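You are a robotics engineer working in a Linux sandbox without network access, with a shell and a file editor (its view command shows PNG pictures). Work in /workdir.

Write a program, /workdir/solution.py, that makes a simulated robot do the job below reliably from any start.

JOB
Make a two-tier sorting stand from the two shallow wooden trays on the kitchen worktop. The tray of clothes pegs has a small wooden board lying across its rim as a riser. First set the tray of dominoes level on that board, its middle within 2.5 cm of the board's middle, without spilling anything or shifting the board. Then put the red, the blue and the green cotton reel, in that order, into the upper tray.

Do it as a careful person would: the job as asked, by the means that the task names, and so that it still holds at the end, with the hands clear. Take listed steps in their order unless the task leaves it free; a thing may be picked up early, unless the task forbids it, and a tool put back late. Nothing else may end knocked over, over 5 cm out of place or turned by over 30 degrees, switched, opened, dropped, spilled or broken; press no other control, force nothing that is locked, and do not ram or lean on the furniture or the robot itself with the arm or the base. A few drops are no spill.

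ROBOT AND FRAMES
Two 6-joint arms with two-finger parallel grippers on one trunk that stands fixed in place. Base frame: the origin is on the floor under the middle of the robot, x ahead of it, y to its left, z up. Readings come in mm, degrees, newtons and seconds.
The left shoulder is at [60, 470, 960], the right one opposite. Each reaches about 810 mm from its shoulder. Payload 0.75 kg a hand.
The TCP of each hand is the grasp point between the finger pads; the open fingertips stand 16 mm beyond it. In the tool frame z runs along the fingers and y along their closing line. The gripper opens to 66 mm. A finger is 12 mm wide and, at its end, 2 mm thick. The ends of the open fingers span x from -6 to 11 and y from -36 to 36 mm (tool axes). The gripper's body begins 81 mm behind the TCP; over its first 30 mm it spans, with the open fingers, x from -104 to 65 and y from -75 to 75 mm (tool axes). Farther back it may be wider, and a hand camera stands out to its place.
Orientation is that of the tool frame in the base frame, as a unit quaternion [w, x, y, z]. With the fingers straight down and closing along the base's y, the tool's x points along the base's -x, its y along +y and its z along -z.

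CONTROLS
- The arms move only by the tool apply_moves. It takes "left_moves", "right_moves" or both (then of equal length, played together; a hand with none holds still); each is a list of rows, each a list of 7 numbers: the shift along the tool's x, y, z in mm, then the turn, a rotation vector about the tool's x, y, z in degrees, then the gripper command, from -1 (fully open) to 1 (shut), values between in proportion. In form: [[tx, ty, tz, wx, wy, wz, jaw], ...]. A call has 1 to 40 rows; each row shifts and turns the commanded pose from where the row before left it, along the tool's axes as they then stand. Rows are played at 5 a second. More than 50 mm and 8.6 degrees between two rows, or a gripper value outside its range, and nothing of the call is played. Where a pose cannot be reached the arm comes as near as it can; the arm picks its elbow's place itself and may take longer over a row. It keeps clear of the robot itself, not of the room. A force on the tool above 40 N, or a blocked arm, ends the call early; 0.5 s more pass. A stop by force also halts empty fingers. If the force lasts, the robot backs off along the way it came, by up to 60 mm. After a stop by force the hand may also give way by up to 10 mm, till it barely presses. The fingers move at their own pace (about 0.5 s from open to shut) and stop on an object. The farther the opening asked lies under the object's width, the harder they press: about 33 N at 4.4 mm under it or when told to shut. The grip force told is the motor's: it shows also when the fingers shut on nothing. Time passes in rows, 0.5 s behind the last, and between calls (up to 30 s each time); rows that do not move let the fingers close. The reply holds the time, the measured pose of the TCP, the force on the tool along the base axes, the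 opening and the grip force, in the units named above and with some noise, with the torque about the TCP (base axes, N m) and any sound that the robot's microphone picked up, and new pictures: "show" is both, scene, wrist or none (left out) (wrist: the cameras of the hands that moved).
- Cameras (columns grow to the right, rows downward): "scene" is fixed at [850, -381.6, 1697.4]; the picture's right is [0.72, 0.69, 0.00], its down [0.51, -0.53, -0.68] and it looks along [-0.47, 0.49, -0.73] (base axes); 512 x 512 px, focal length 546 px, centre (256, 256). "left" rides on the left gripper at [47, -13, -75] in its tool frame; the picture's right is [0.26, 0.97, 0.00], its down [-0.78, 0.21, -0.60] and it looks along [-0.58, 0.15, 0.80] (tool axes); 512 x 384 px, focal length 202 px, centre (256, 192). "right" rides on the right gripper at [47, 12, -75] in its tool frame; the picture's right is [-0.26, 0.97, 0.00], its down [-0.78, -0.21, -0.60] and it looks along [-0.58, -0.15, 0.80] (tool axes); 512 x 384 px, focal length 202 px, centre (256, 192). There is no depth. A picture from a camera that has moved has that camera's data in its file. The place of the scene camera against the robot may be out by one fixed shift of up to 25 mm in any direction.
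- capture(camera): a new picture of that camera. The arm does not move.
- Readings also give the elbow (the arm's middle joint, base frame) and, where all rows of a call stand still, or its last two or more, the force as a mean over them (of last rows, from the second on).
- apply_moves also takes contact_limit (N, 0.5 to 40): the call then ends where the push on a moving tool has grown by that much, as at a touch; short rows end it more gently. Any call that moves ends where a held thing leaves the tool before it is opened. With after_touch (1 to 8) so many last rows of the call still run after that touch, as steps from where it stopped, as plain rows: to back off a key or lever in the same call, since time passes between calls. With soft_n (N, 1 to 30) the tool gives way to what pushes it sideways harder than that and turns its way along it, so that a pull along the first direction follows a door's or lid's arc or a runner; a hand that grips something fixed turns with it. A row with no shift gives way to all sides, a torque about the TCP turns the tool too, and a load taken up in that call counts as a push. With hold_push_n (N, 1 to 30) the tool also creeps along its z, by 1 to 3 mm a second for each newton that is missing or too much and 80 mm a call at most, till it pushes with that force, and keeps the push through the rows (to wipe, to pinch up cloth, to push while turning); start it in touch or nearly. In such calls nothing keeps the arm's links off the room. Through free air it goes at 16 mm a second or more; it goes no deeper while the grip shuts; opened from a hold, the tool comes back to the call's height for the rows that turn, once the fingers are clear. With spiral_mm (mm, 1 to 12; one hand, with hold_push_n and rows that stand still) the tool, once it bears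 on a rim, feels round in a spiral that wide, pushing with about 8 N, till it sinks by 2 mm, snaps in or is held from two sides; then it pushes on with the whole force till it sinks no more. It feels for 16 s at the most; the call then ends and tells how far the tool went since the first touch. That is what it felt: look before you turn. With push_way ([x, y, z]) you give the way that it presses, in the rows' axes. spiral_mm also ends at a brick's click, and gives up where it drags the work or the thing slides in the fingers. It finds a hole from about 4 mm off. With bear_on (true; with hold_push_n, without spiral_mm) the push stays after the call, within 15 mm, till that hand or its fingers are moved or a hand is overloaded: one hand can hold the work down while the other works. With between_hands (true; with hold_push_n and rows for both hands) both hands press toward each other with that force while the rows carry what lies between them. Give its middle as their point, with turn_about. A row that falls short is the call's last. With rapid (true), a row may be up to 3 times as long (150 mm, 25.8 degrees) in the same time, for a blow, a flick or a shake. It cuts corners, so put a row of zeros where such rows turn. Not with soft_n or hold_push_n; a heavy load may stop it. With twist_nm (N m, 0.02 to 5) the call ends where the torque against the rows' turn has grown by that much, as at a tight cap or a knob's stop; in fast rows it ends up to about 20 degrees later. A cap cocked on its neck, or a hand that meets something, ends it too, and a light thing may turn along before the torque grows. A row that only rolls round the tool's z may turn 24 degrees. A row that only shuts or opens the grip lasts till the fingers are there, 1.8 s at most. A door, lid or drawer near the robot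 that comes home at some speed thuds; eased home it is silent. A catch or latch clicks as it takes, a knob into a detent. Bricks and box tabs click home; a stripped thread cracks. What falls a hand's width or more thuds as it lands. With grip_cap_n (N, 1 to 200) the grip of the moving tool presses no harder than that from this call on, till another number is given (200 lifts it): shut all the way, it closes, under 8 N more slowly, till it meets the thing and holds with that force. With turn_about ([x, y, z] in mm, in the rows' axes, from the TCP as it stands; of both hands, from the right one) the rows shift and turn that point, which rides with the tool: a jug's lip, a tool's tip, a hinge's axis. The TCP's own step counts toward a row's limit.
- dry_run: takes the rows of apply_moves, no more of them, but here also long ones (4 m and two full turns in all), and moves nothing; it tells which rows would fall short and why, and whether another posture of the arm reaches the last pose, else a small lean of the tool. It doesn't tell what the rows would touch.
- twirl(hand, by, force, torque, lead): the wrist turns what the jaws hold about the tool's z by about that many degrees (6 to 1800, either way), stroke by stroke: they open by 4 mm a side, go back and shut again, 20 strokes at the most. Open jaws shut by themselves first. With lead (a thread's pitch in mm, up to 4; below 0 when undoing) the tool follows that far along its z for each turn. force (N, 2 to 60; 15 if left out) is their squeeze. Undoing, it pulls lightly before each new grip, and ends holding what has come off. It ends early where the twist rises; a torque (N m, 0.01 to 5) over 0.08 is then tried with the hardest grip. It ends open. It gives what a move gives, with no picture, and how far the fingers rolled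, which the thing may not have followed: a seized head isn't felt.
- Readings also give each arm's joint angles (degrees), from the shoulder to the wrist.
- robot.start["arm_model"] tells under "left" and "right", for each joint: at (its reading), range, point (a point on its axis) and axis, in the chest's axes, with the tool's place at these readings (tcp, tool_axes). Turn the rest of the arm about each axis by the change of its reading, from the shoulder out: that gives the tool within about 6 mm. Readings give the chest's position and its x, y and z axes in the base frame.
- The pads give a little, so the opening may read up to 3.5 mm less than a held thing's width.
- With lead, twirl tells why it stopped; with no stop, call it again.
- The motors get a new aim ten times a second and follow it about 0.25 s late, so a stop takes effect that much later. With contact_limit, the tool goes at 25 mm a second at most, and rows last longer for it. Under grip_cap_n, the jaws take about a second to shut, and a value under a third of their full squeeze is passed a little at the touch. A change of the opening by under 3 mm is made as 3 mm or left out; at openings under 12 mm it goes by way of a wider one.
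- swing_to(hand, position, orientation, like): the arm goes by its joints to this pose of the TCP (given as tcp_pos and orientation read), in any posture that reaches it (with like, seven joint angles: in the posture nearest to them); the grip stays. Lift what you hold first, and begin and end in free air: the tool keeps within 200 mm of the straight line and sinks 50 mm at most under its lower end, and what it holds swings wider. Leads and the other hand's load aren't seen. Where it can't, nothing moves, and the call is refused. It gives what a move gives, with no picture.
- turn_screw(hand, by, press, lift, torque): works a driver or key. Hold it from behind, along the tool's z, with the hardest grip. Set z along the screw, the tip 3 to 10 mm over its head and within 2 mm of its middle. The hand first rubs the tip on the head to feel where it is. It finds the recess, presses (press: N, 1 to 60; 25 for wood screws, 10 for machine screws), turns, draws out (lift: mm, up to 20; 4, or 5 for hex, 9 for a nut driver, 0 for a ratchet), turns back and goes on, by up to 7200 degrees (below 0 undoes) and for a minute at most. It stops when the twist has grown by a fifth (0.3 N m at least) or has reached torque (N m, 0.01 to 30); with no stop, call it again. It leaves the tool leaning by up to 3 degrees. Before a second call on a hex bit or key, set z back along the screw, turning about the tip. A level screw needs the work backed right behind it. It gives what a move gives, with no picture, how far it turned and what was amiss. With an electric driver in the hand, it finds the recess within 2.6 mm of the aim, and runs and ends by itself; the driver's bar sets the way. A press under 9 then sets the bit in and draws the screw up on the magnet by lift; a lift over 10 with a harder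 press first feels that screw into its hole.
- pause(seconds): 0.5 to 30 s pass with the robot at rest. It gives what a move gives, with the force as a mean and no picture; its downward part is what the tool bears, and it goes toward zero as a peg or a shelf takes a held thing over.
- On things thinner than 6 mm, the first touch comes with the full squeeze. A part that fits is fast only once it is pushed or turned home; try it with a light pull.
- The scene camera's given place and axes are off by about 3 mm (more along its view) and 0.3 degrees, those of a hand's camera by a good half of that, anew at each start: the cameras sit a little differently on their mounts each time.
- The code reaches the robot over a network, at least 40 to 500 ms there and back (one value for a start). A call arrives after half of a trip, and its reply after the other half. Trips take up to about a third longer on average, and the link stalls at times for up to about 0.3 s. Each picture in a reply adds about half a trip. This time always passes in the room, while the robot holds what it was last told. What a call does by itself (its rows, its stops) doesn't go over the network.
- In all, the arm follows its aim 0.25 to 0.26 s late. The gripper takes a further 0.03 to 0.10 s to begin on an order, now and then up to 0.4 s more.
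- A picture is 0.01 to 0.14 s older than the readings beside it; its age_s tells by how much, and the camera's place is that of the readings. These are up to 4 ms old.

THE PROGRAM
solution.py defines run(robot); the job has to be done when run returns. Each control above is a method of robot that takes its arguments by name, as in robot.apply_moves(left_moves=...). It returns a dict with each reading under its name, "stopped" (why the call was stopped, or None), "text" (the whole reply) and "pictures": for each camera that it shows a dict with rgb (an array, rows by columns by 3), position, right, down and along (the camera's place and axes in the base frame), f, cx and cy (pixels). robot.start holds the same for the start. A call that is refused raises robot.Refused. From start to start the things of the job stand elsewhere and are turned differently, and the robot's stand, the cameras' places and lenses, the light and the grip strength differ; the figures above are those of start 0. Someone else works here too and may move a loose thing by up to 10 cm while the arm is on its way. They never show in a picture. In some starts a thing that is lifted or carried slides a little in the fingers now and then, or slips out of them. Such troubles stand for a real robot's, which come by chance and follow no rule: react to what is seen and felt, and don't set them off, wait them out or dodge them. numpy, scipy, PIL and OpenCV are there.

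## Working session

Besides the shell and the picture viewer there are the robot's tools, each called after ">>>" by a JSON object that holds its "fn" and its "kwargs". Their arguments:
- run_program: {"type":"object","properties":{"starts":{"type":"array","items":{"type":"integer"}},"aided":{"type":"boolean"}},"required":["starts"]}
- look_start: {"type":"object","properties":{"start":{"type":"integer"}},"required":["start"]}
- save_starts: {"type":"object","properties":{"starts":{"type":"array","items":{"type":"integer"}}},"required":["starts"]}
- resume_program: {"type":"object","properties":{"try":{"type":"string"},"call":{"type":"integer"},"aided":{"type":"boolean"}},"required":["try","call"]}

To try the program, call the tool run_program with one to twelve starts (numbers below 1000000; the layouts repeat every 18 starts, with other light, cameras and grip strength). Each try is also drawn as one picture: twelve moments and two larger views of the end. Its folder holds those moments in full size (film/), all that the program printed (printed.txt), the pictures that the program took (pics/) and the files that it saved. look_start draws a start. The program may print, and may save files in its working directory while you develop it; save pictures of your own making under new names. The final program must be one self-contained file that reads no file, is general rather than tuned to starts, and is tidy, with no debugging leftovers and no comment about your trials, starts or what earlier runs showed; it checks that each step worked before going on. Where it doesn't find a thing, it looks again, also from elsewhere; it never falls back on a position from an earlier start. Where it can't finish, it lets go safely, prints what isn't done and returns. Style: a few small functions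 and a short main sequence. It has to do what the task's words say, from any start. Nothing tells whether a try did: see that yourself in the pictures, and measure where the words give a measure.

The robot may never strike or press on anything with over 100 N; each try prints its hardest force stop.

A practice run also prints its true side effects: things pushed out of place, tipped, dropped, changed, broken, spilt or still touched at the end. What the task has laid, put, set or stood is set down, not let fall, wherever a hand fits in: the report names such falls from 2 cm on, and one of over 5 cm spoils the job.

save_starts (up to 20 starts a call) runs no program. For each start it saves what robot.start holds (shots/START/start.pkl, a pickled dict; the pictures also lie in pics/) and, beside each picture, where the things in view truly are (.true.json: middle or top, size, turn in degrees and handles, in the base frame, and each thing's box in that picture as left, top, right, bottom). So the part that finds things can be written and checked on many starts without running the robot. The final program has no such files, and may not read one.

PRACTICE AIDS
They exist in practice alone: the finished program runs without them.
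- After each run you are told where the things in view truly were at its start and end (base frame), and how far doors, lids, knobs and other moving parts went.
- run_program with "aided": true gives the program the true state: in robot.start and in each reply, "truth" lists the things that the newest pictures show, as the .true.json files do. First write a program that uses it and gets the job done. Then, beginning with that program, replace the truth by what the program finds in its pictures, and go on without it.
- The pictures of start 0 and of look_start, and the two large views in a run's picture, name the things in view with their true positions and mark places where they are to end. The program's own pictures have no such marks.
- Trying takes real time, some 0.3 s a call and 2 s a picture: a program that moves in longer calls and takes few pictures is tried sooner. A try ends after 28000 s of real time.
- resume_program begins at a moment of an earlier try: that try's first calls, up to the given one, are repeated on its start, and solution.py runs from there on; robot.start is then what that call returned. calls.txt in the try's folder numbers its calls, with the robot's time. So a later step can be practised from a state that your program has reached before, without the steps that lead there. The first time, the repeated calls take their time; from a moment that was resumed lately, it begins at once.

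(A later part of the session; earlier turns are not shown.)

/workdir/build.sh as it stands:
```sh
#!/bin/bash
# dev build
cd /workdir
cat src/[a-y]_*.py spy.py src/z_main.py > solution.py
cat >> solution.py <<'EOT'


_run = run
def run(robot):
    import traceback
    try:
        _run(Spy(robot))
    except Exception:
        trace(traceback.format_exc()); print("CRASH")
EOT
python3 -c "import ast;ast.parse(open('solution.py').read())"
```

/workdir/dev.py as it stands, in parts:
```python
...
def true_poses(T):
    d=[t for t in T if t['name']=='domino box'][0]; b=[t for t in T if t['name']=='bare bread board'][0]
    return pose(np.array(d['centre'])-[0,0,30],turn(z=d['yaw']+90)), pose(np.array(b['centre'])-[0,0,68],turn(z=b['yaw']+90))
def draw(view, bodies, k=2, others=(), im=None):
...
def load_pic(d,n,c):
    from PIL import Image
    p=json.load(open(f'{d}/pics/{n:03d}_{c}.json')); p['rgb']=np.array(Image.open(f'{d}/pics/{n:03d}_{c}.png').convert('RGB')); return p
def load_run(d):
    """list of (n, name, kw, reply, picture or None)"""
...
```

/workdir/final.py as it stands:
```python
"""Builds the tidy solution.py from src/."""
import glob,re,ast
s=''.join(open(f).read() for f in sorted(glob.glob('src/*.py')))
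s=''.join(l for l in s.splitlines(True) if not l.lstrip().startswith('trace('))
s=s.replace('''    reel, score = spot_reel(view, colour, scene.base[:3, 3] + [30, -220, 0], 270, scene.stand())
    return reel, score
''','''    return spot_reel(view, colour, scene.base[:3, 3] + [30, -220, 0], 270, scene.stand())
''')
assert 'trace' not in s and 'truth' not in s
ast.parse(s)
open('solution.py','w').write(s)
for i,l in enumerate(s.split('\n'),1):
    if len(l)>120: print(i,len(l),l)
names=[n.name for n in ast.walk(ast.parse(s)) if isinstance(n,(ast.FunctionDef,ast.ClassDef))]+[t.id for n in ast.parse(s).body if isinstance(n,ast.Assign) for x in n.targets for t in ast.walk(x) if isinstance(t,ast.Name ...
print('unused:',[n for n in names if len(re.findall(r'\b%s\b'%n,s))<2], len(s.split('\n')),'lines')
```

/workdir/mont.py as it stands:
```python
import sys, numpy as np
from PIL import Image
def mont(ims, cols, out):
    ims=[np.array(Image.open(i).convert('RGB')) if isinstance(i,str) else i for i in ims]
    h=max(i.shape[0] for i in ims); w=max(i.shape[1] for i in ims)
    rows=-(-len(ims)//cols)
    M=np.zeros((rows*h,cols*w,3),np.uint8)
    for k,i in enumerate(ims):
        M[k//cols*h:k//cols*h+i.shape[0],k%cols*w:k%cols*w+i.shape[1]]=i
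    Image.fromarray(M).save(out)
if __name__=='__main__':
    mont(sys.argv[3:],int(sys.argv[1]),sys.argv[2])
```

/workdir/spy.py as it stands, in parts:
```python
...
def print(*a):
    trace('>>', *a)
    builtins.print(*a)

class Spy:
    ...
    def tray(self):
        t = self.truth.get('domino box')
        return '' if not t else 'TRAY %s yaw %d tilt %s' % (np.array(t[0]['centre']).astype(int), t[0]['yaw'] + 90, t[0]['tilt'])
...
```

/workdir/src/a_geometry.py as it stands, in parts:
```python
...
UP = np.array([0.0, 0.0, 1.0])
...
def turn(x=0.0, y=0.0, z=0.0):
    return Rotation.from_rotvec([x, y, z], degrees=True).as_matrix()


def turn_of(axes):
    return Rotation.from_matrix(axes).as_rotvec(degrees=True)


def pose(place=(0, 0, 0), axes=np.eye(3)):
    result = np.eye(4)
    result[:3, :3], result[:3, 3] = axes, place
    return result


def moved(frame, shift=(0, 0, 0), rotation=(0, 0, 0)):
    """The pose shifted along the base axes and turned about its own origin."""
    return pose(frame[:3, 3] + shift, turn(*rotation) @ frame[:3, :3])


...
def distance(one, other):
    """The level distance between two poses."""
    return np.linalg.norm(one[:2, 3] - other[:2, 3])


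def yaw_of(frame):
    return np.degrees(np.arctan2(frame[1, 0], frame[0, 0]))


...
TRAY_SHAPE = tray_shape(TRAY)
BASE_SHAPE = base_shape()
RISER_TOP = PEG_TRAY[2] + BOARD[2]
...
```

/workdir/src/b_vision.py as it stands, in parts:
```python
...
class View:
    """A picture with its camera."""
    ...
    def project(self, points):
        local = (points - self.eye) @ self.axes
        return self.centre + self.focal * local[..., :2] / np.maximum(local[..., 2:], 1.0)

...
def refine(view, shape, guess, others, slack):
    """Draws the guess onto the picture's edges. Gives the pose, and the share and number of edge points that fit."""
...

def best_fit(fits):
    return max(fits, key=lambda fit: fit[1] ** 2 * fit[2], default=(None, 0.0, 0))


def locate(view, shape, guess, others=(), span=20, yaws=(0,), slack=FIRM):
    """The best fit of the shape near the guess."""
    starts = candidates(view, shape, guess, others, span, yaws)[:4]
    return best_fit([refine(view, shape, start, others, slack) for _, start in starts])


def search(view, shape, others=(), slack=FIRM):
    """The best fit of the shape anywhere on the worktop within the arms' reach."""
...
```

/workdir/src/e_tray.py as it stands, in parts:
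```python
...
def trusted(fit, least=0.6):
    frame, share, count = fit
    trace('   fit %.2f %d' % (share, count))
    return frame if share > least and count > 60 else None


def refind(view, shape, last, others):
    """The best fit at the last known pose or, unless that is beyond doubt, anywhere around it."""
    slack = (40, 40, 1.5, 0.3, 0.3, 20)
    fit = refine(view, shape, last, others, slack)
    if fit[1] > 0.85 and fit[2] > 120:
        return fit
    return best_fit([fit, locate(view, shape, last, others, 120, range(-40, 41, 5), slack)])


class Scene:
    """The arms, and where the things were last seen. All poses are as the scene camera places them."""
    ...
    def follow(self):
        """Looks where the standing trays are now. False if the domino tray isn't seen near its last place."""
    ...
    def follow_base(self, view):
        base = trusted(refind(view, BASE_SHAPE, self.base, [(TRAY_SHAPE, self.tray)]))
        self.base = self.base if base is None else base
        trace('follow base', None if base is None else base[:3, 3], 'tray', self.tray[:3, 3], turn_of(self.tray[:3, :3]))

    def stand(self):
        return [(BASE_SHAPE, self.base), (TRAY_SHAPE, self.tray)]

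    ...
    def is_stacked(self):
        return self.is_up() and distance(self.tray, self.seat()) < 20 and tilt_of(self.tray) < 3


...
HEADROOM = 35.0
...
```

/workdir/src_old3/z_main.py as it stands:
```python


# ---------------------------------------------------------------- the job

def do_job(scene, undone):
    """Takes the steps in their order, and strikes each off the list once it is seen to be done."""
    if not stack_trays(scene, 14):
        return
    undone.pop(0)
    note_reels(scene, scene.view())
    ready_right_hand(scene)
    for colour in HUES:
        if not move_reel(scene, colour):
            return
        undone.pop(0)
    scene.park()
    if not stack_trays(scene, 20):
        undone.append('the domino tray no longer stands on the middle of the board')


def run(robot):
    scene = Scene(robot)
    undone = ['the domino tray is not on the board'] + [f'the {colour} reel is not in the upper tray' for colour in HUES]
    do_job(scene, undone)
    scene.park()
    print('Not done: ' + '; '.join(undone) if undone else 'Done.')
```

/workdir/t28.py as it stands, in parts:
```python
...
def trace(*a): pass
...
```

View /workdir/runs/025_start2008/film.png

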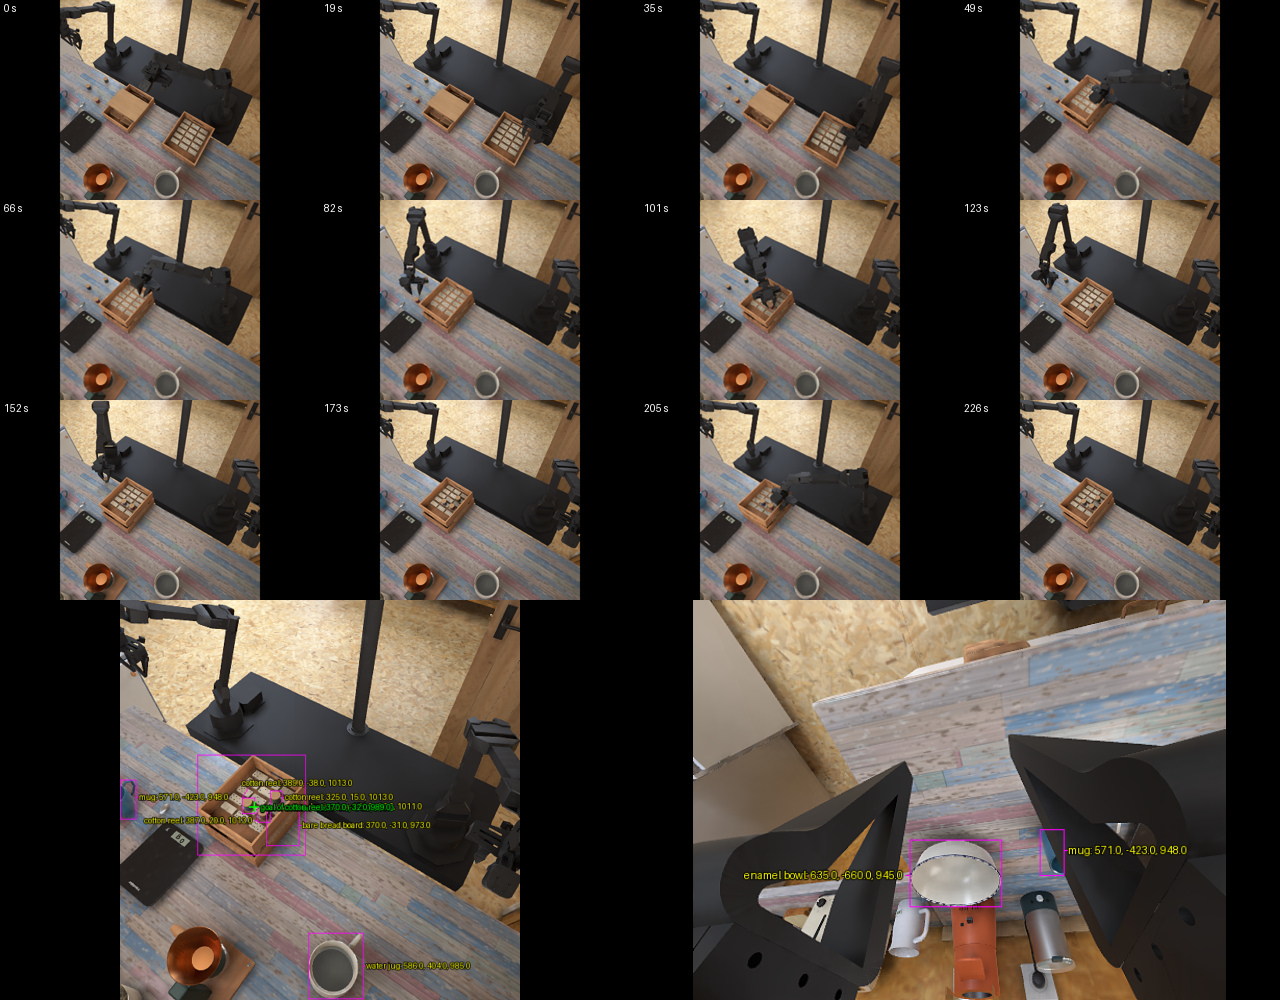

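```bash
cd /workdir && cat > t41.py <<'E'
import sys,os,builtins
builtins.trace=lambda *a:None
from dev import *
d=sys.argv[1]
ns=[int(f[:3]) for f in sorted(os.listdir(d+'/pics')) if f.endswith('scene.png')][1:]
v=View(load_pic(d,ns[0],'scene')); base=search(v,BASE_SHAPE)[0]; tray=search(v,TRAY_SHAPE,[(BASE_SHAPE,base)])[0]
ims=[]
for n in ns:
    v=View(load_pic(d,n,'scene'))
    fits=[refind(v,TRAY_SHAPE,g,[(BASE_SHAPE,base)]) for g in (pose([*tray[:2,3],base[2,3]],turn(z=yaw_of(tray))),moved(base,RISER_TOP*UP))]
    f=best_fit(fits); print(n,f[0][:3,3]-base[:3,3],turn_of(f[0][:3,:3]),'%.2f'%f[1],f[2])
    c=v.project(base[:3,3]+[0,int(sys.argv[2]),80]).astype(int); im=v.rgb.astype(np.uint8)[max(c[1]-130,0):c[1]+130,max(c[0]-130,0):c[0]+130].copy(); cv2.putText(im,str(n),(3,15),0,0.6,(255,255,0),2); ims.append(im)
mont(ims,6,'dbg/sc%s.png'%d[-4:])
E
python3 t41.py runs/025_start2008 50; python3 t41.py runs/025_start2006 150 >/dev/null
```

```text
3 [-35.7 403.8   0.1] [ 0.  0. -0.] 0.97 304
6 [-35.7 403.8   0.1] [ 0.  0. -0.] 0.97 305
10 [-35.6 403.8   0. ] [-0.  0. -0.] 0.98 270
12 [-35.6 403.7   0.1] [-0.  0.  0.] 0.97 266
19 [-33.8 409.5   0. ] [-0.   0.   1.1] 0.97 262
26 [26.6 29.4 75.8] [-0.   0.  -0.1] 0.69 239
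29 [26.6 29.4 75.8] [-0.   0.  -0.1] 0.68 231
33 [ -9.4 -11.6  76.1] [-0.  0.  0.] 0.80 206
49 [-0.9 -2.9 76.1] [-0.   0.  -0.8] 0.80 247
50 [-0.9 -2.9 76.1] [-0.   0.  -0.8] 0.80 249
66 [-0.9 -2.9 76.1] [-0.   0.  -0.8] 0.80 247
94 [-0.9 -2.9 76.1] [-0.   0.  -0.8] 0.80 247
118 [-0.9 -2.8 76.1] [-0.   0.1 -0.8] 0.83 258
134 [-0.9 -2.8 76.1] [-0.   0.  -0.8] 0.81 252
139 [-0.7 -2.9 76. ] [-0.   0.  -0.8] 0.80 198
142 [-0.8 -2.8 76.1] [-0.   0.  -0.9] 0.83 221
148 [-1.   0.4 76.1] [-0.   0.  -0.5] 0.84 227
159 [ 5.7 -7.7 75.9] [ 0.   0.  -1.8] 0.64 173
174 [ 0.3 -2.3 76.1] [-0.   0.  -0.2] 0.79 245
```

```bash
cd /workdir && cat > t42.py <<'E'
import sys,os,builtins
from dev import *
import dev
d=sys.argv[1]
ns=[int(f[:3]) for f in sorted(os.listdir(d+'/pics')) if f.endswith('scene.png')][1:]
v=View(load_pic(d,ns[0],'scene')); base=search(v,BASE_SHAPE)[0]
builtins.trace=lambda *a:print('     ',*a) if a[0].startswith('   fit') else None
sc=Scene.__new__(Scene); sc.base=base; sc.tray=moved(base,RISER_TOP*UP); ims=[]
for n in ns:
    if n<int(sys.argv[2]): continue
    v=View(load_pic(d,n,'scene')); sc.view=lambda:v
    ok=sc.follow(); print(n,ok,'base',sc.base[:3,3]-base[:3,3],turn_of(sc.base[:3,:3]),'tray',sc.tray[:3,3]-base[:3,3],sc.is_stacked())
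    c=(v.project(base[:3,3]+[0,0,70])*3).astype(int); im=draw(v,sc.stand(),3)[max(c[1]-230,0):c[1]+230,max(c[0]-230,0):c[0]+230].copy(); cv2.putText(im,str(n),(3,15),0,0.6,(255,255,0),2); ims.append(im)
mont([ims[i] for i in (0,4,5,6,7,-1)],3,'dbg/fb.png')
E
python3 t42.py runs/025_start2008 49
```

```text
         fit 0.80 248
         fit 0.66 132
49 True base [-0. -0. -0.] [-0.   0.  -0.2] tray [-0.9 -2.9 76.1] True
         fit 0.80 247
         fit 0.65 131
50 True base [-0.  -0.1 -0. ] [-0.   0.  -0.2] tray [-0.9 -2.9 76.1] True
         fit 0.80 247
         fit 0.66 132
66 True base [-0.  -0.1 -0. ] [-0.   0.1 -0.3] tray [-0.8 -2.9 76.1] True
         fit 0.79 246
         fit 0.65 131
94 True base [-0.  -0.1 -0. ] [-0.   0.1 -0.3] tray [-0.8 -2.9 76.1] True
         fit 0.83 258
         fit 0.67 135
118 True base [-0.1 -0.1 -0. ] [-0.   0.1 -0.3] tray [-0.9 -2.8 76.1] True
         fit 0.81 252
         fit 0.66 132
134 True base [-0.1 -0.1 -0. ] [-0.   0.1 -0.3] tray [-0.9 -2.8 76.1] True
         fit 0.80 197
         fit 0.70 142
139 True base [-0.1 -0.1 -0. ] [-0.1  0.1 -0.3] tray [-0.6 -2.9 76. ] True
         fit 0.83 219
         fit 0.70 114
142 True base [-0. -0. -0.] [-0.1  0.1 -0.3] tray [-0.8 -2.8 76. ] True
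         fit 0.85 228
         fit 0.68 114
148 True base [-0.1 -0.3 -0. ] [-0.1  0.1 -0.3] tray [-1.   0.4 76.1] True
         fit 0.65 171
         fit 0.64 105
159 True base [-0.1 -0.3 -0. ] [-0.1  0.1 -0.2] tray [ 5.5 -7.6 75.9] True
         fit 0.79 245
         fit 0.66 131
174 True base [-0.  -0.2 -0. ] [-0.1  0.1 -0.3] tray [ 0.3 -2.3 76.1] True
```

View /workdir/dbg/fb.png

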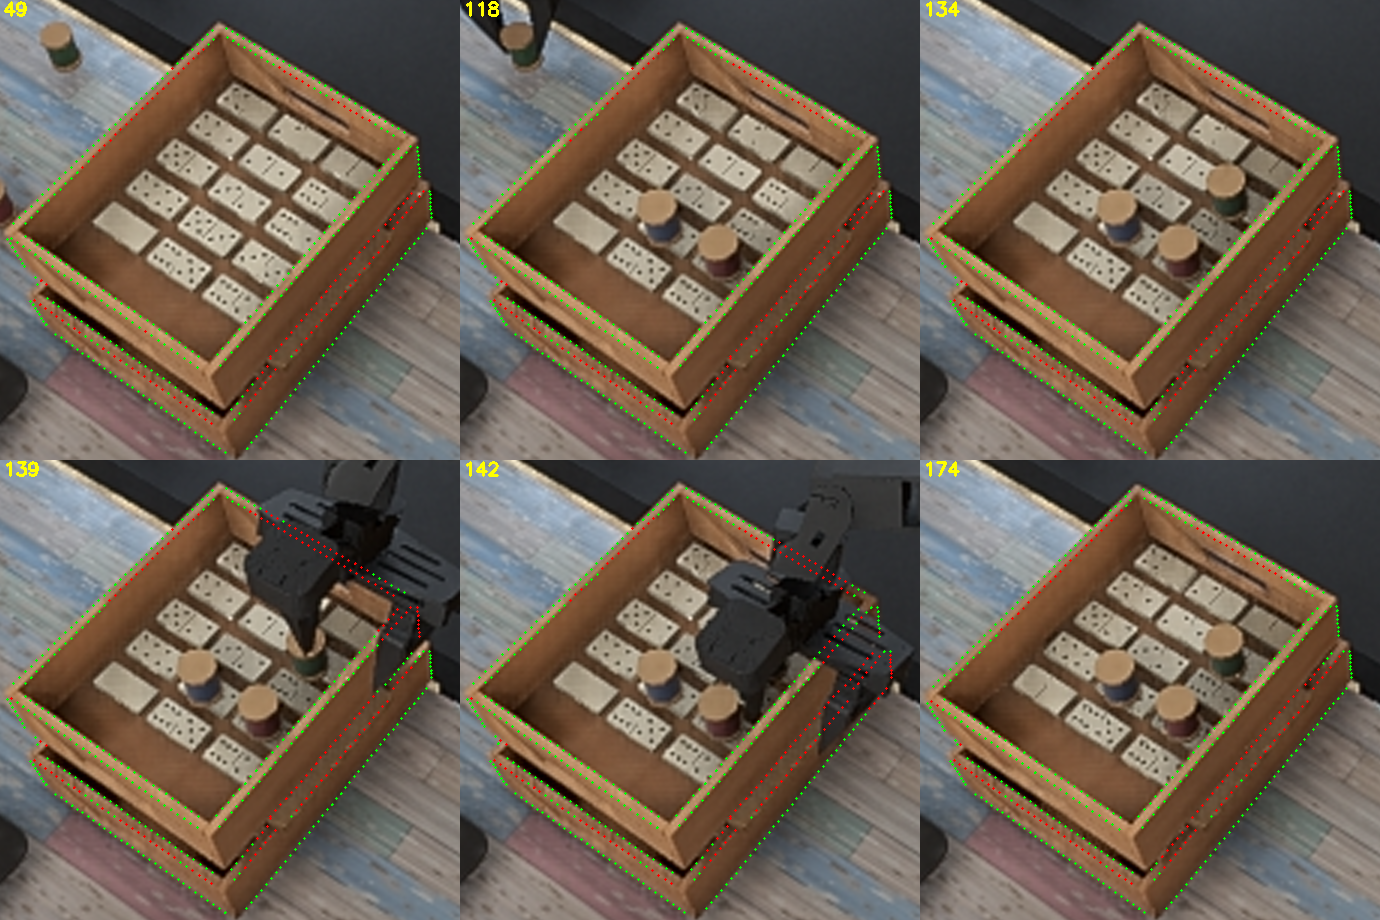

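```bash
cd /workdir && cp solution.py final_v1.py && ./build.sh
```

```text
(no output)
```

>>> {"fn": "run_program", "kwargs": {"starts": [2008,2006], "aided": true}}

```text
start 2008: the program ran to its end; ended at 197 s after 127 calls; force stops 0; side effects: none; picture: runs/026_start2008/film.png
truly, at the start (base frame, mm): domino box middle [334.0, 373.0, 935.0], turned -90.0 degrees; bare bread board middle [370.0, -30.0, 973.0], turned -90.0 degrees; cotton reel middle [443.0, -241.0, 924.0], turned 125.0 degrees; cotton reel middle [400.0, -366.0, 924.0], turned -106.0 degrees; cotton reel middle [288.0, -311.0, 924.0], turned 132.0 degrees; clothes peg middle [264.0, 12.0, 916.0], turned -95.0 degrees; clothes peg middle [292.0, 12.0, 916.0], turned -85.0 degrees; clothes peg middle [319.0, 13.0, 916.0], turned -96.0 degrees; peg box middle [370.0, -30.0, 935.0], turned -90.0 degrees; clothes peg middle [264.0, -73.0, 916.0], turned -86.0 degrees; clothes peg middle [290.0, -75.0, 916.0], turned -86.0 degrees; clothes peg middle [434.0, 13.0, 916.0], turned -92.0 degrees; clothes peg middle [319.0, -75.0, 916.0], turned -94.0 degrees; 1-4 domino middle [277.0, 317.0, 914.0], turned -90.0 degrees; 0-4 domino middle [243.0, 318.0, 914.0], turned -90.0 degrees; 2-5 domino middle [313.0, 316.0, 914.0], turned -90.0 degrees
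truly, at the end (base frame, mm): domino box middle [368.0, -35.0, 1011.0], turned -91.0 degrees; bare bread board middle [370.0, -30.0, 973.0], turned -90.0 degrees; cotton reel middle [418.0, 1.0, 1013.0], turned 120.0 degrees; cotton reel middle [353.0, 19.0, 1013.0], turned -63.0 degrees; cotton reel middle [388.0, -39.0, 1013.0], turned 153.0 degrees; mug middle [571.0, -423.0, 948.0], turned -170.0 degrees; water jug middle [586.0, 404.0, 985.0], turned -10.0 degrees; enamel bowl middle [635.0, -660.0, 945.0], turned 180.0 degrees
truly, parts that move: kitchen scale tare button slides from 0 (shut) to 2 (open) mm: -0 at the start, -0 to -0 on the way, -0 at the end
Done.

start 2006: the program ran to its end; ended at 161 s after 118 calls; force stops 0; side effects: none; picture: runs/026_start2006/film.png
truly, at the start (base frame, mm): domino box middle [345.0, 393.0, 935.0], turned -90.0 degrees; bare bread board middle [370.0, 20.0, 973.0], turned -90.0 degrees; cotton reel middle [444.0, -171.0, 924.0], turned -65.0 degrees; cotton reel middle [398.0, -299.0, 924.0], turned -129.0 degrees; cotton reel middle [499.0, -158.0, 924.0], turned -140.0 degrees; clothes peg middle [264.0, -23.0, 916.0], turned -86.0 degrees; clothes peg middle [290.0, -25.0, 916.0], turned -86.0 degrees; clothes peg middle [319.0, -25.0, 916.0], turned -94.0 degrees; clothes peg middle [319.0, 63.0, 916.0], turned -96.0 degrees; clothes peg middle [292.0, 62.0, 916.0], turned -85.0 degrees; clothes peg middle [264.0, 62.0, 916.0], turned -95.0 degrees; peg box middle [370.0, 20.0, 935.0], turned -90.0 degrees; 2-5 domino middle [324.0, 336.0, 914.0], turned -90.0 degrees; 1-4 domino middle [288.0, 337.0, 914.0], turned -90.0 degrees; 0-4 domino middle [254.0, 338.0, 914.0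], turned -90.0 degrees; 4-4 domino middle [360.0, 337.0, 914.0], turned -90.0 degrees
truly, at the end (base frame, mm): domino box middle [371.0, 15.0, 1011.0], turned -91.0 degrees; bare bread board middle [370.0, 20.0, 973.0], turned -90.0 degrees; cotton reel middle [387.0, 14.0, 1013.0], turned -57.0 degrees; cotton reel middle [324.0, 65.0, 1013.0], turned -94.0 degrees; cotton reel middle [316.0, 6.0, 1013.0], turned -146.0 degrees; water jug middle [587.0, 454.0, 985.0], turned -10.0 degrees; batter jug middle [578.0, 722.0, 965.0], turned 20.0 degrees; enamel bowl middle [635.0, -610.0, 945.0], turned 180.0 degrees; mug middle [571.0, -374.0, 948.0], turned -170.0 degrees
truly, parts that move: kitchen scale tare button slides from 0 (shut) to 2 (open) mm: -0 at the start, -0 to -0 on the way, -0 at the end
Done.
```

```bash
cd /workdir && cat > t43.py <<'E'
import sys,os,builtins
from dev import *
builtins.trace=lambda *a:None
d=sys.argv[1]
v=View(load_pic(d,3,'scene')); base=search(v,BASE_SHAPE)[0]
V={n:View(load_pic(d,n,'scene')) for n in (49,50,66,94,118,134,139,142,148,159,174)}
tray=refine(V[49],TRAY_SHAPE,moved(base,RISER_TOP*UP),[(BASE_SHAPE,base)],(40,40,1.5,.3,.3,20))[0]
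rng=np.random.default_rng(0); slack=(40,40,1.5,0.3,0.3,20)
for k in range(8):
    b=moved(base,rng.normal(0,[1,1,.5]),rng.normal(0,[.2,.2,.4])); out=[]
    for n in (49,66,94,118,134):
        near=refine(V[n],BASE_SHAPE,b,[(TRAY_SHAPE,tray)],slack); far=locate(V[n],BASE_SHAPE,b,[(TRAY_SHAPE,tray)],120,range(-40,41,5),slack)
        out.append('%d: %.2f/%d vs %.2f/%d %s'%(n,near[1],near[2],far[1],far[2],(far[0]-base)[:2,3].astype(int)))
    print(' | '.join(out))
E
python3 t43.py runs/025_start2008; grep -h 'follow base' runs/026_start2008/trace.txt | cut -c1-70; grep -B2 'follow base' runs/026_start2008/trace.txt | grep fit | tr -d '\n'
```

```text
49: 0.65/131 vs 0.65/131 [0 0] | 66: 0.65/131 vs 0.65/131 [0 0] | 94: 0.65/131 vs 0.74/105 [  0 -34] | 118: 0.67/134 vs 0.67/134 [0 0] | 134: 0.65/131 vs 0.65/131 [0 0]
49: 0.67/136 vs 0.76/108 [  0 -34] | 66: 0.67/136 vs 0.75/107 [  0 -34] | 94: 0.67/135 vs 0.76/108 [  0 -34] | 118: 0.67/136 vs 0.77/109 [  0 -34] | 134: 0.66/134 vs 0.75/106 [  0 -34]
49: 0.67/135 vs 0.71/74 [  0 -32] | 66: 0.65/132 vs 0.70/73 [  0 -32] | 94: 0.66/133 vs 0.69/72 [  0 -32] | 118: 0.67/135 vs 0.77/109 [  0 -34] | 134: 0.65/132 vs 0.72/75 [  0 -32]
49: 0.65/131 vs 0.77/109 [  0 -34] | 66: 0.64/129 vs 0.76/108 [  0 -34] | 94: 0.65/130 vs 0.68/71 [  0 -33] | 118: 0.66/132 vs 0.79/112 [  0 -34] | 134: 0.64/128 vs 0.75/107 [  0 -34]
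49: 0.67/135 vs 0.75/107 [  0 -34] | 66: 0.66/133 vs 0.75/107 [  0 -34] | 94: 0.65/132 vs 0.74/105 [  0 -34] | 118: 0.67/135 vs 0.77/110 [  0 -34] | 134: 0.65/132 vs 0.75/106 [  0 -34]
49: 0.65/131 vs 0.65/131 [0 0] | 66: 0.66/132 vs 0.66/132 [0 0] | 94: 0.65/131 vs 0.65/131 [0 0] | 118: 0.66/133 vs 0.66/133 [0 0] | 134: 0.65/131 vs 0.65/131 [0 0]
49: 0.66/132 vs 0.66/132 [0 0] | 66: 0.64/129 vs 0.64/129 [0 0] | 94: 0.65/130 vs 0.65/130 [0 0] | 118: 0.65/131 vs 0.65/131 [0 0] | 134: 0.64/129 vs 0.64/129 [0 0]
49: 0.66/132 vs 0.66/132 [0 0] | 66: 0.66/132 vs 0.66/132 [0 0] | 94: 0.67/134 vs 0.67/134 [0 0] | 118: 0.68/136 vs 0.68/136 [0 0] | 134: 0.66/132 vs 0.66/132 [0 0]
follow base [378.8 -43.1 909.9] tray [343.1 360.6 909.9] [ 0.  0. -0.]
follow base [378.8 -43.1 910. ] tray [343.3 360.6 910. ] [-0.  0. -0.]
follow base [378.8 -43.  910.1] tray [343.2 360.6 910.1] [-0.  0. -0.]
follow base [378.8 -43.  910.2] tray [343.9 364.8 910.2] [-0.   0.   0
follow base [378.8 -43.  910.3] tray [347.9 364.8 931.5] [ 0.1 -0.7  1
follow base [378.8 -43.  910.3] tray [ 346.   361.1 1022. ] [-0.2 -0.3
follow base [378.8 -43.  910.3] tray [ 376.1  -30.2 1017.1] [ 3.5  1.8
follow base [378.8 -43.  910.3] tray [ 381.1  -43.1 1022.7] [ 0.5  0.1
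follow base [378.8 -43.  910.3] tray [377.1 -48.2 986.4] [-0.   0.  -0
follow base [378.8 -43.  910.3] tray [377.1 -48.3 986.4] [-0.   0.  -0
follow base [378.8 -43.  910.3] tray [377.1 -48.2 986.4] [-0.   0.  -0
follow base [378.8 -43.  910.3] tray [377.1 -48.2 986.4] [-0.   0.  -0
follow base [378.8 -43.  910.3] tray [377.1 -48.2 986.4] [ 0.   0.  -0
   fit 0.97 306   fit 0.92 351   fit 0.99 271   fit 0.92 351   fit 0.99 268   fit 0.92 350   fit 0.97 260   fit 0.92 351   fit 0.94 263   fit 0.92 351   fit 0.89 248   fit 0.92 351   fit 0.83 219   fit 0.85 148   fit 0.84 225   fit 0.86 160   fit 0.81 252   fit 0.77 156   fit 0.78 243   fit 0.73 149   fit 0.82 254   fit 0.77 156   fit 0.85 262   fit 0.75 152   fit 0.84 260   fit 0.77 157
```

View /workdir/dbg/sc2006.png

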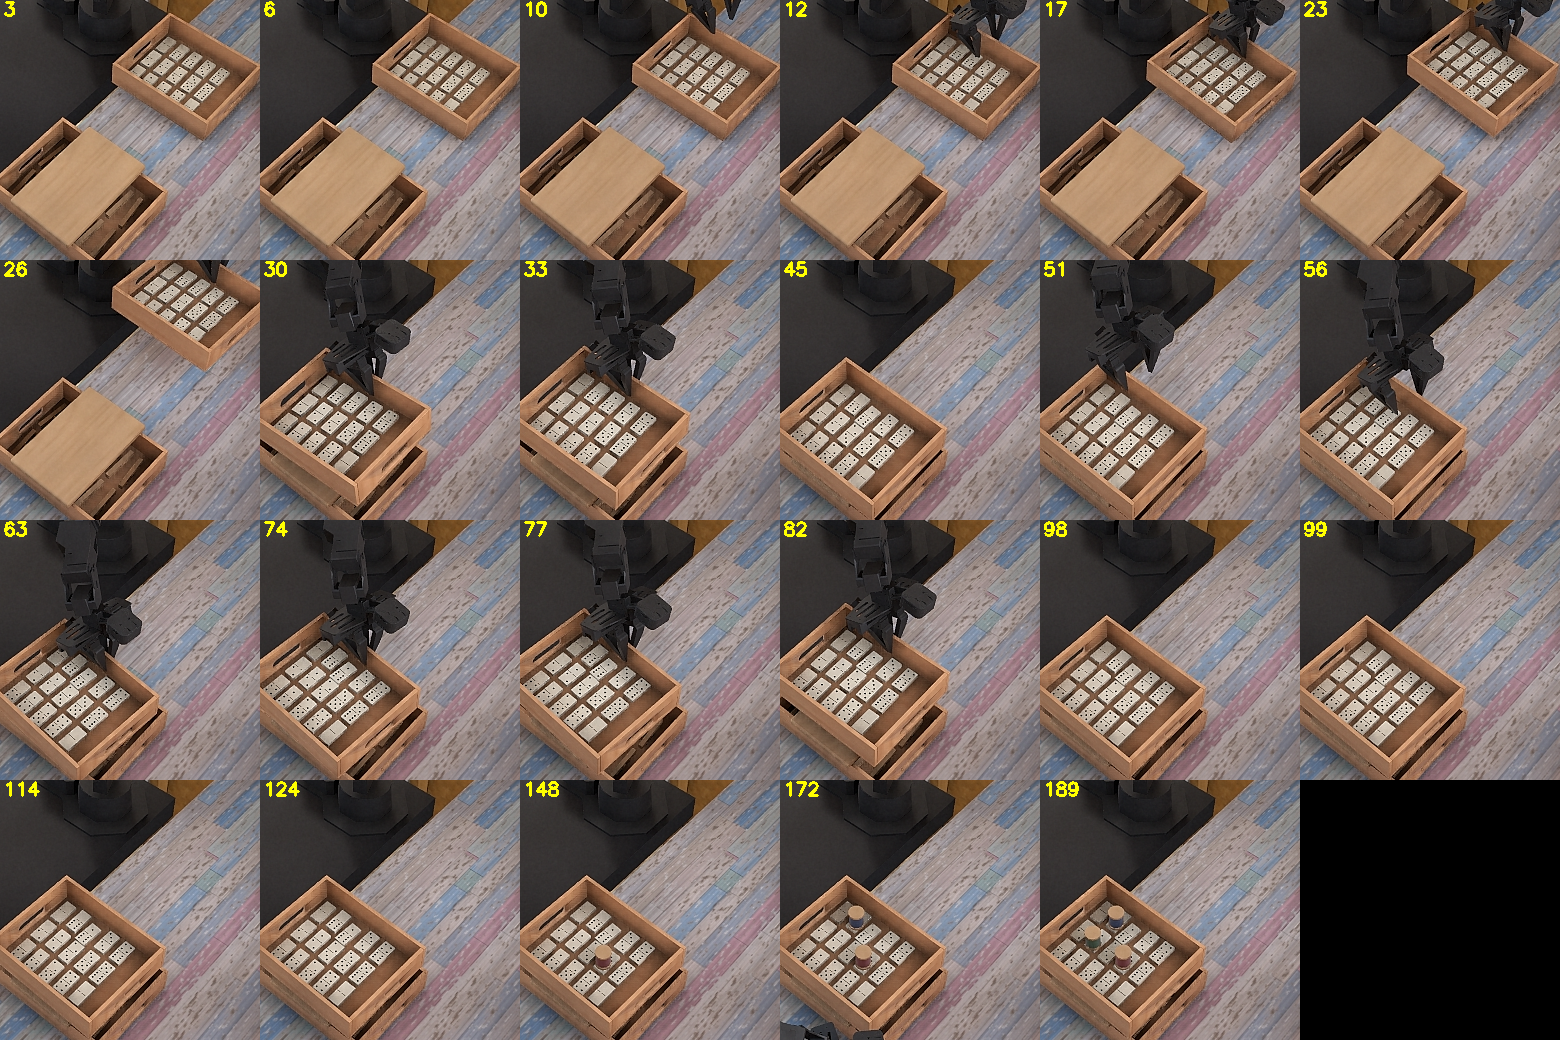

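```bash
cd /workdir && cat > t44.py <<'E'
import sys,os,builtins,re
from dev import *
from multiprocessing import Pool
builtins.trace=lambda *a:None
slack=(40,40,1.5,0.3,0.3,20)
merit=lambda f:f[1]**2*f[2]
def cases(d):
    if os.path.exists(d+'/log.pkl'):
        R=load_run(d); T={}; base=None
        for n,name,kw,r,p in R:
            for t in r.get('truth') or []: T[t['name']]=t
            if p is None or kw['camera']!='scene': continue
            v=View(p); tray,b=true_poses([T['domino box'],T['bare bread board']])
            if base is None: base=search(v,BASE_SHAPE)[0]; sh=(base-b)[:3,3]
            if distance(tray,b)<150: yield n,v,base,moved(tray,sh)
    else:
        ns=[int(f[:3]) for f in sorted(os.listdir(d+'/pics')) if f.endswith('scene.png')][1:]
        base=search(View(load_pic(d,ns[0],'scene')),BASE_SHAPE)[0]
        for n in ns[6:]:
            v=View(load_pic(d,n,'scene'))
            f=best_fit(refine(v,TRAY_SHAPE,moved(base,h*UP),[(BASE_SHAPE,base)],(40,40,8,3,3,20)) for h in (RISER_TOP,RISER_TOP+HEADROOM))
            if f[1]>0.7 and f[2]>150: yield n,v,base,f[0]
def one(d):
    out=[]; rng=np.random.default_rng(1)
    for n,v,base,tray in cases(d):
        o=[(TRAY_SHAPE,tray)]
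        b=moved(base,rng.normal(0,[1,1,.5]),rng.normal(0,[.2,.2,.4]))
        near=refine(v,BASE_SHAPE,b,o,slack); far=locate(v,BASE_SHAPE,b,o,120,range(-40,41,5),slack)
        a=rng.uniform(0,6.3); w=moved(base,rng.uniform(35,100)*np.array([np.cos(a),np.sin(a),0]))
        stale=refine(v,BASE_SHAPE,w,o,slack)
        out.append((d,n,tray[2,3]-base[2,3],near[1],near[2],distance(near[0],base),far[1],far[2],999 if far[0] is None else distance(far[0],base),stale[1],stale[2],distance(stale[0],base)))
    return out
if __name__=='__main__':
    ds=sorted(glob.glob('runs/018_*')+glob.glob('runs/020_*')+glob.glob('runs/02[456]_*'))
    with Pool(2) as P: res=sum(P.map(one,ds,1),[])
    pickle.dump(res,open('dbg/t44.pkl','wb'))
    A=np.array([x[2:] for x in res],float); mn=A[:,1]**2*A[:,2]; mf=A[:,4]**2*A[:,5]; ms=A[:,7]**2*A[:,8]
    print(len(A),'near share',np.percentile(A[:,1],[0,1,5,25,50])*100,'count',np.percentile(A[:,2],[0,1,5,50,100]),'near drift',np.sort(A[:,3])[-6:])
    f=A[:,6]>6; print('false far',f.sum(),'ratio',np.sort((mf/(mn+1e-6))[f])[-12:]*100,'merit',np.sort(mf[f])[-5:],'count',np.sort(A[f,5])[-5:])
    g=A[:,9]>6; print('true move ratio',np.percentile((mn/(ms+1e-6))[g],[0,5,10,25,50]))
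    for i in np.argsort(-(mf/(mn+1e-6))*f)[:8]: print(res[i][:2],np.round(A[i],2)*[1,100,1,1,100,1,1,100,1,1])
E
export OMP_NUM_THREADS=1 OPENBLAS_NUM_THREADS=1; time python3 t44.py; grep -h 'bare bread' /dev/null; python3 - <<'E'
import glob,pickle,numpy as np
for d in sorted(glob.glob('/workdir/runs/0*')):
    try: log=pickle.load(open(d+'/log.pkl','rb'))
    except Exception: continue
    c=[t['centre'] for n,nm,kw,r in log for t in r.get('truth') or [] if t['name']=='peg box']
    if c and np.ptp(np.array(c),axis=0).max()>4: print('peg box moved',d,c[0],c[-1])
E
```

```text
268 near share [55.6 57.3 61.4 67.6 71.3] count [ 69.  76.  82. 130. 208.] near drift [1.3 1.4 1.4 1.5 1.5 1.6]
false far 99 ratio [109.2 109.2 111.7 120.3 121.7 122.1 122.4 156.1 170.4 174.4 176.2 193.9] merit [68.6 69.2 77.3 79.  80. ] count [114. 114. 119. 120. 125.]
true move ratio [ 0.8  2.8  3.9  6.5 11.5]
('runs/025_start2011', 100) [77.5 57.  90.   0.9 90.  71.  18.  50.  32.  46.1]
('runs/025_start2011', 53) [77.5 57.  89.   0.9 86.  68.  18.4 16.  29.  99.4]
('runs/025_start2011', 127) [77.4 58.  91.   0.7 87.  69.  17.9 28.  62.  91.7]
('runs/025_start2011', 52) [77.4 57.  90.   1.  86.  68.  17.7 14.  18.  63.8]
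('runs/025_start2011', 146) [77.3 57.  90.   1.1 89.  58.  17.9 50.  22.  80.8]
('runs/018_start121', 84) [76.  56.  69.   0.3 75.  47.  46.5 31.  34.  67.8]
('runs/025_start2009', 73) [ 75.9  66.  127.    0.5  78.  114.   11.7   9.    2.   65.4]
('runs/025_start2011', 58) [77.4 57.  90.   0.8 81.  55.  17.5 18.  39.  73.8]
real	2m26.168s
user	4m26.866s
sys	0m14.188s
Traceback (most recent call last):
  File "<stdin>", line 5, in <module>
ValueError: not enough values to unpack (expected 4, got 2)
```

```bash
cd /workdir && python3 - <<'E'
import glob,pickle,re,numpy as np
res=pickle.load(open('dbg/t44.pkl','rb')); A=np.array([x[2:] for x in res],float); mn=A[:,1]**2*A[:,2]; mf=A[:,4]**2*A[:,5]; ms=A[:,7]**2*A[:,8]
f=A[:,6]>6; print('false lead',np.sort((mf-mn)[f])[-6:].round()); print('true lead covered',np.percentile((mn-ms)[A[:,9]>6],[5,25,50,75]).round())
sh=[]
for d in sorted(glob.glob('runs/0*')):
    try: log=pickle.load(open(d+'/log.pkl','rb'))
    except Exception: continue
    c=[t['centre'] for e in log if len(e)==4 for t in e[3].get('truth') or [] if t['name']=='peg box']
    if c and np.ptp(np.array(c),axis=0).max()>4: print('peg box moved',d,c[0],c[-1])
    sh+=[(float(a),int(b),d) for a,b in re.findall(r'   fit (\S+) (\d+)\n   fit \S+ \d+\nfollow base.*\nplaced',open(d+'/trace.txt').read())]
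print(len(sh),sorted(sh)[:6])
def sub(p,a,b):
    s=open(p).read(); assert s.count(a)==1,(p,a); open(p,'w').write(s.replace(a,b))
sub('src/b_vision.py','''def best_fit(fits):
    return max(fits, key=lambda fit: fit[1] ** 2 * fit[2], default=(None, 0.0, 0))
''','''def merit_of(fit):
    return fit[1] ** 2 * fit[2]


def best_fit(fits):
    return max(fits, key=merit_of, default=(None, 0.0, 0))
''')
sub('src/e_tray.py','''def refind(view, shape, last, others):
    """The best fit at the last known pose or, unless that is beyond doubt, anywhere around it."""
''','''def refind(view, shape, last, others, lead=0):
    """The fit at the last known pose, unless that is in doubt and one somewhere around it is better by that lead."""
''')
sub('src/e_tray.py','''    return best_fit([fit, locate(view, shape, last, others, 120, range(-40, 41, 5), slack)])
''','''    other = locate(view, shape, last, others, 120, range(-40, 41, 5), slack)
    return other if merit_of(other) > merit_of(fit) + lead else fit
''')
sub('src/e_tray.py','''        base = trusted(refind(view, BASE_SHAPE, self.base, [(TRAY_SHAPE, self.tray)]))
''','''        """Under the upper tray so little shows of the peg tray that a wrong pose may fit about as well."""
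        base = trusted(refind(view, BASE_SHAPE, self.base, [(TRAY_SHAPE, self.tray)], lead=60))
''')
E
```

```text
false lead [14. 17. 21. 22. 22. 28.]
true lead covered [28. 46. 57. 69.]Traceback (most recent call last):
  File "<stdin>", line 10, in <module>
FileNotFoundError: [Errno 2] No such file or directory: 'runs/002_start3/trace.txt'
```

```bash
cd /workdir && python3 - <<'E'
import glob,pickle,re,os,numpy as np
sh=[];nn=0
for d in sorted(glob.glob('runs/0*')):
    if not os.path.exists(d+'/trace.txt') or not os.path.exists(d+'/log.pkl'): continue
    log=pickle.load(open(d+'/log.pkl','rb')); nn+=1
    c=[t['centre'] for e in log if len(e)==4 for t in e[3].get('truth') or [] if t['name']=='peg box']
    if c and np.ptp(np.array(c),axis=0).max()>4: print('peg box moved',d,c[0],c[-1])
    sh+=[(float(a),int(b),d) for a,b in re.findall(r'   fit (\S+) (\d+)\n   fit \S+ \d+\nfollow base.*\nplaced',open(d+'/trace.txt').read())]
print(nn,len(sh),sorted(sh)[:6])
def sub(p,a,b):
    s=open(p).read(); assert s.count(a)==1,(p,a); open(p,'w').write(s.replace(a,b))
sub('src/b_vision.py','''def best_fit(fits):
    return max(fits, key=lambda fit: fit[1] ** 2 * fit[2], default=(None, 0.0, 0))
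''','''def merit_of(fit):
    return fit[1] ** 2 * fit[2]


def best_fit(fits):
    return max(fits, key=merit_of, default=(None, 0.0, 0))
''')
sub('src/e_tray.py','''def refind(view, shape, last, others):
    """The best fit at the last known pose or, unless that is beyond doubt, anywhere around it."""
''','''def refind(view, shape, last, others, lead=0):
    """The fit at the last known pose, unless that is in doubt and one somewhere around it is better by that lead."""
''')
sub('src/e_tray.py','''    return best_fit([fit, locate(view, shape, last, others, 120, range(-40, 41, 5), slack)])
''','''    other = locate(view, shape, last, others, 120, range(-40, 41, 5), slack)
    return other if merit_of(other) > merit_of(fit) + lead else fit
''')
sub('src/e_tray.py','''        base = trusted(refind(view, BASE_SHAPE, self.base, [(TRAY_SHAPE, self.tray)]))
''','''        """Under the upper tray so little shows of the peg tray that a wrong pose may fit about as well."""
        base = trusted(refind(view, BASE_SHAPE, self.base, [(TRAY_SHAPE, self.tray)], lead=60))
''')
E
python3 final.py
```

```text
69 124 [(0.65, 172, 'runs/014_start113'), (0.65, 219, 'runs/014_start113'), (0.71, 185, 'runs/008_start10'), (0.72, 224, 'runs/018_start125'), (0.72, 228, 'runs/018_start122'), (0.72, 254, 'runs/008_start10')]
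unused: ['run'] 1087 lines
```

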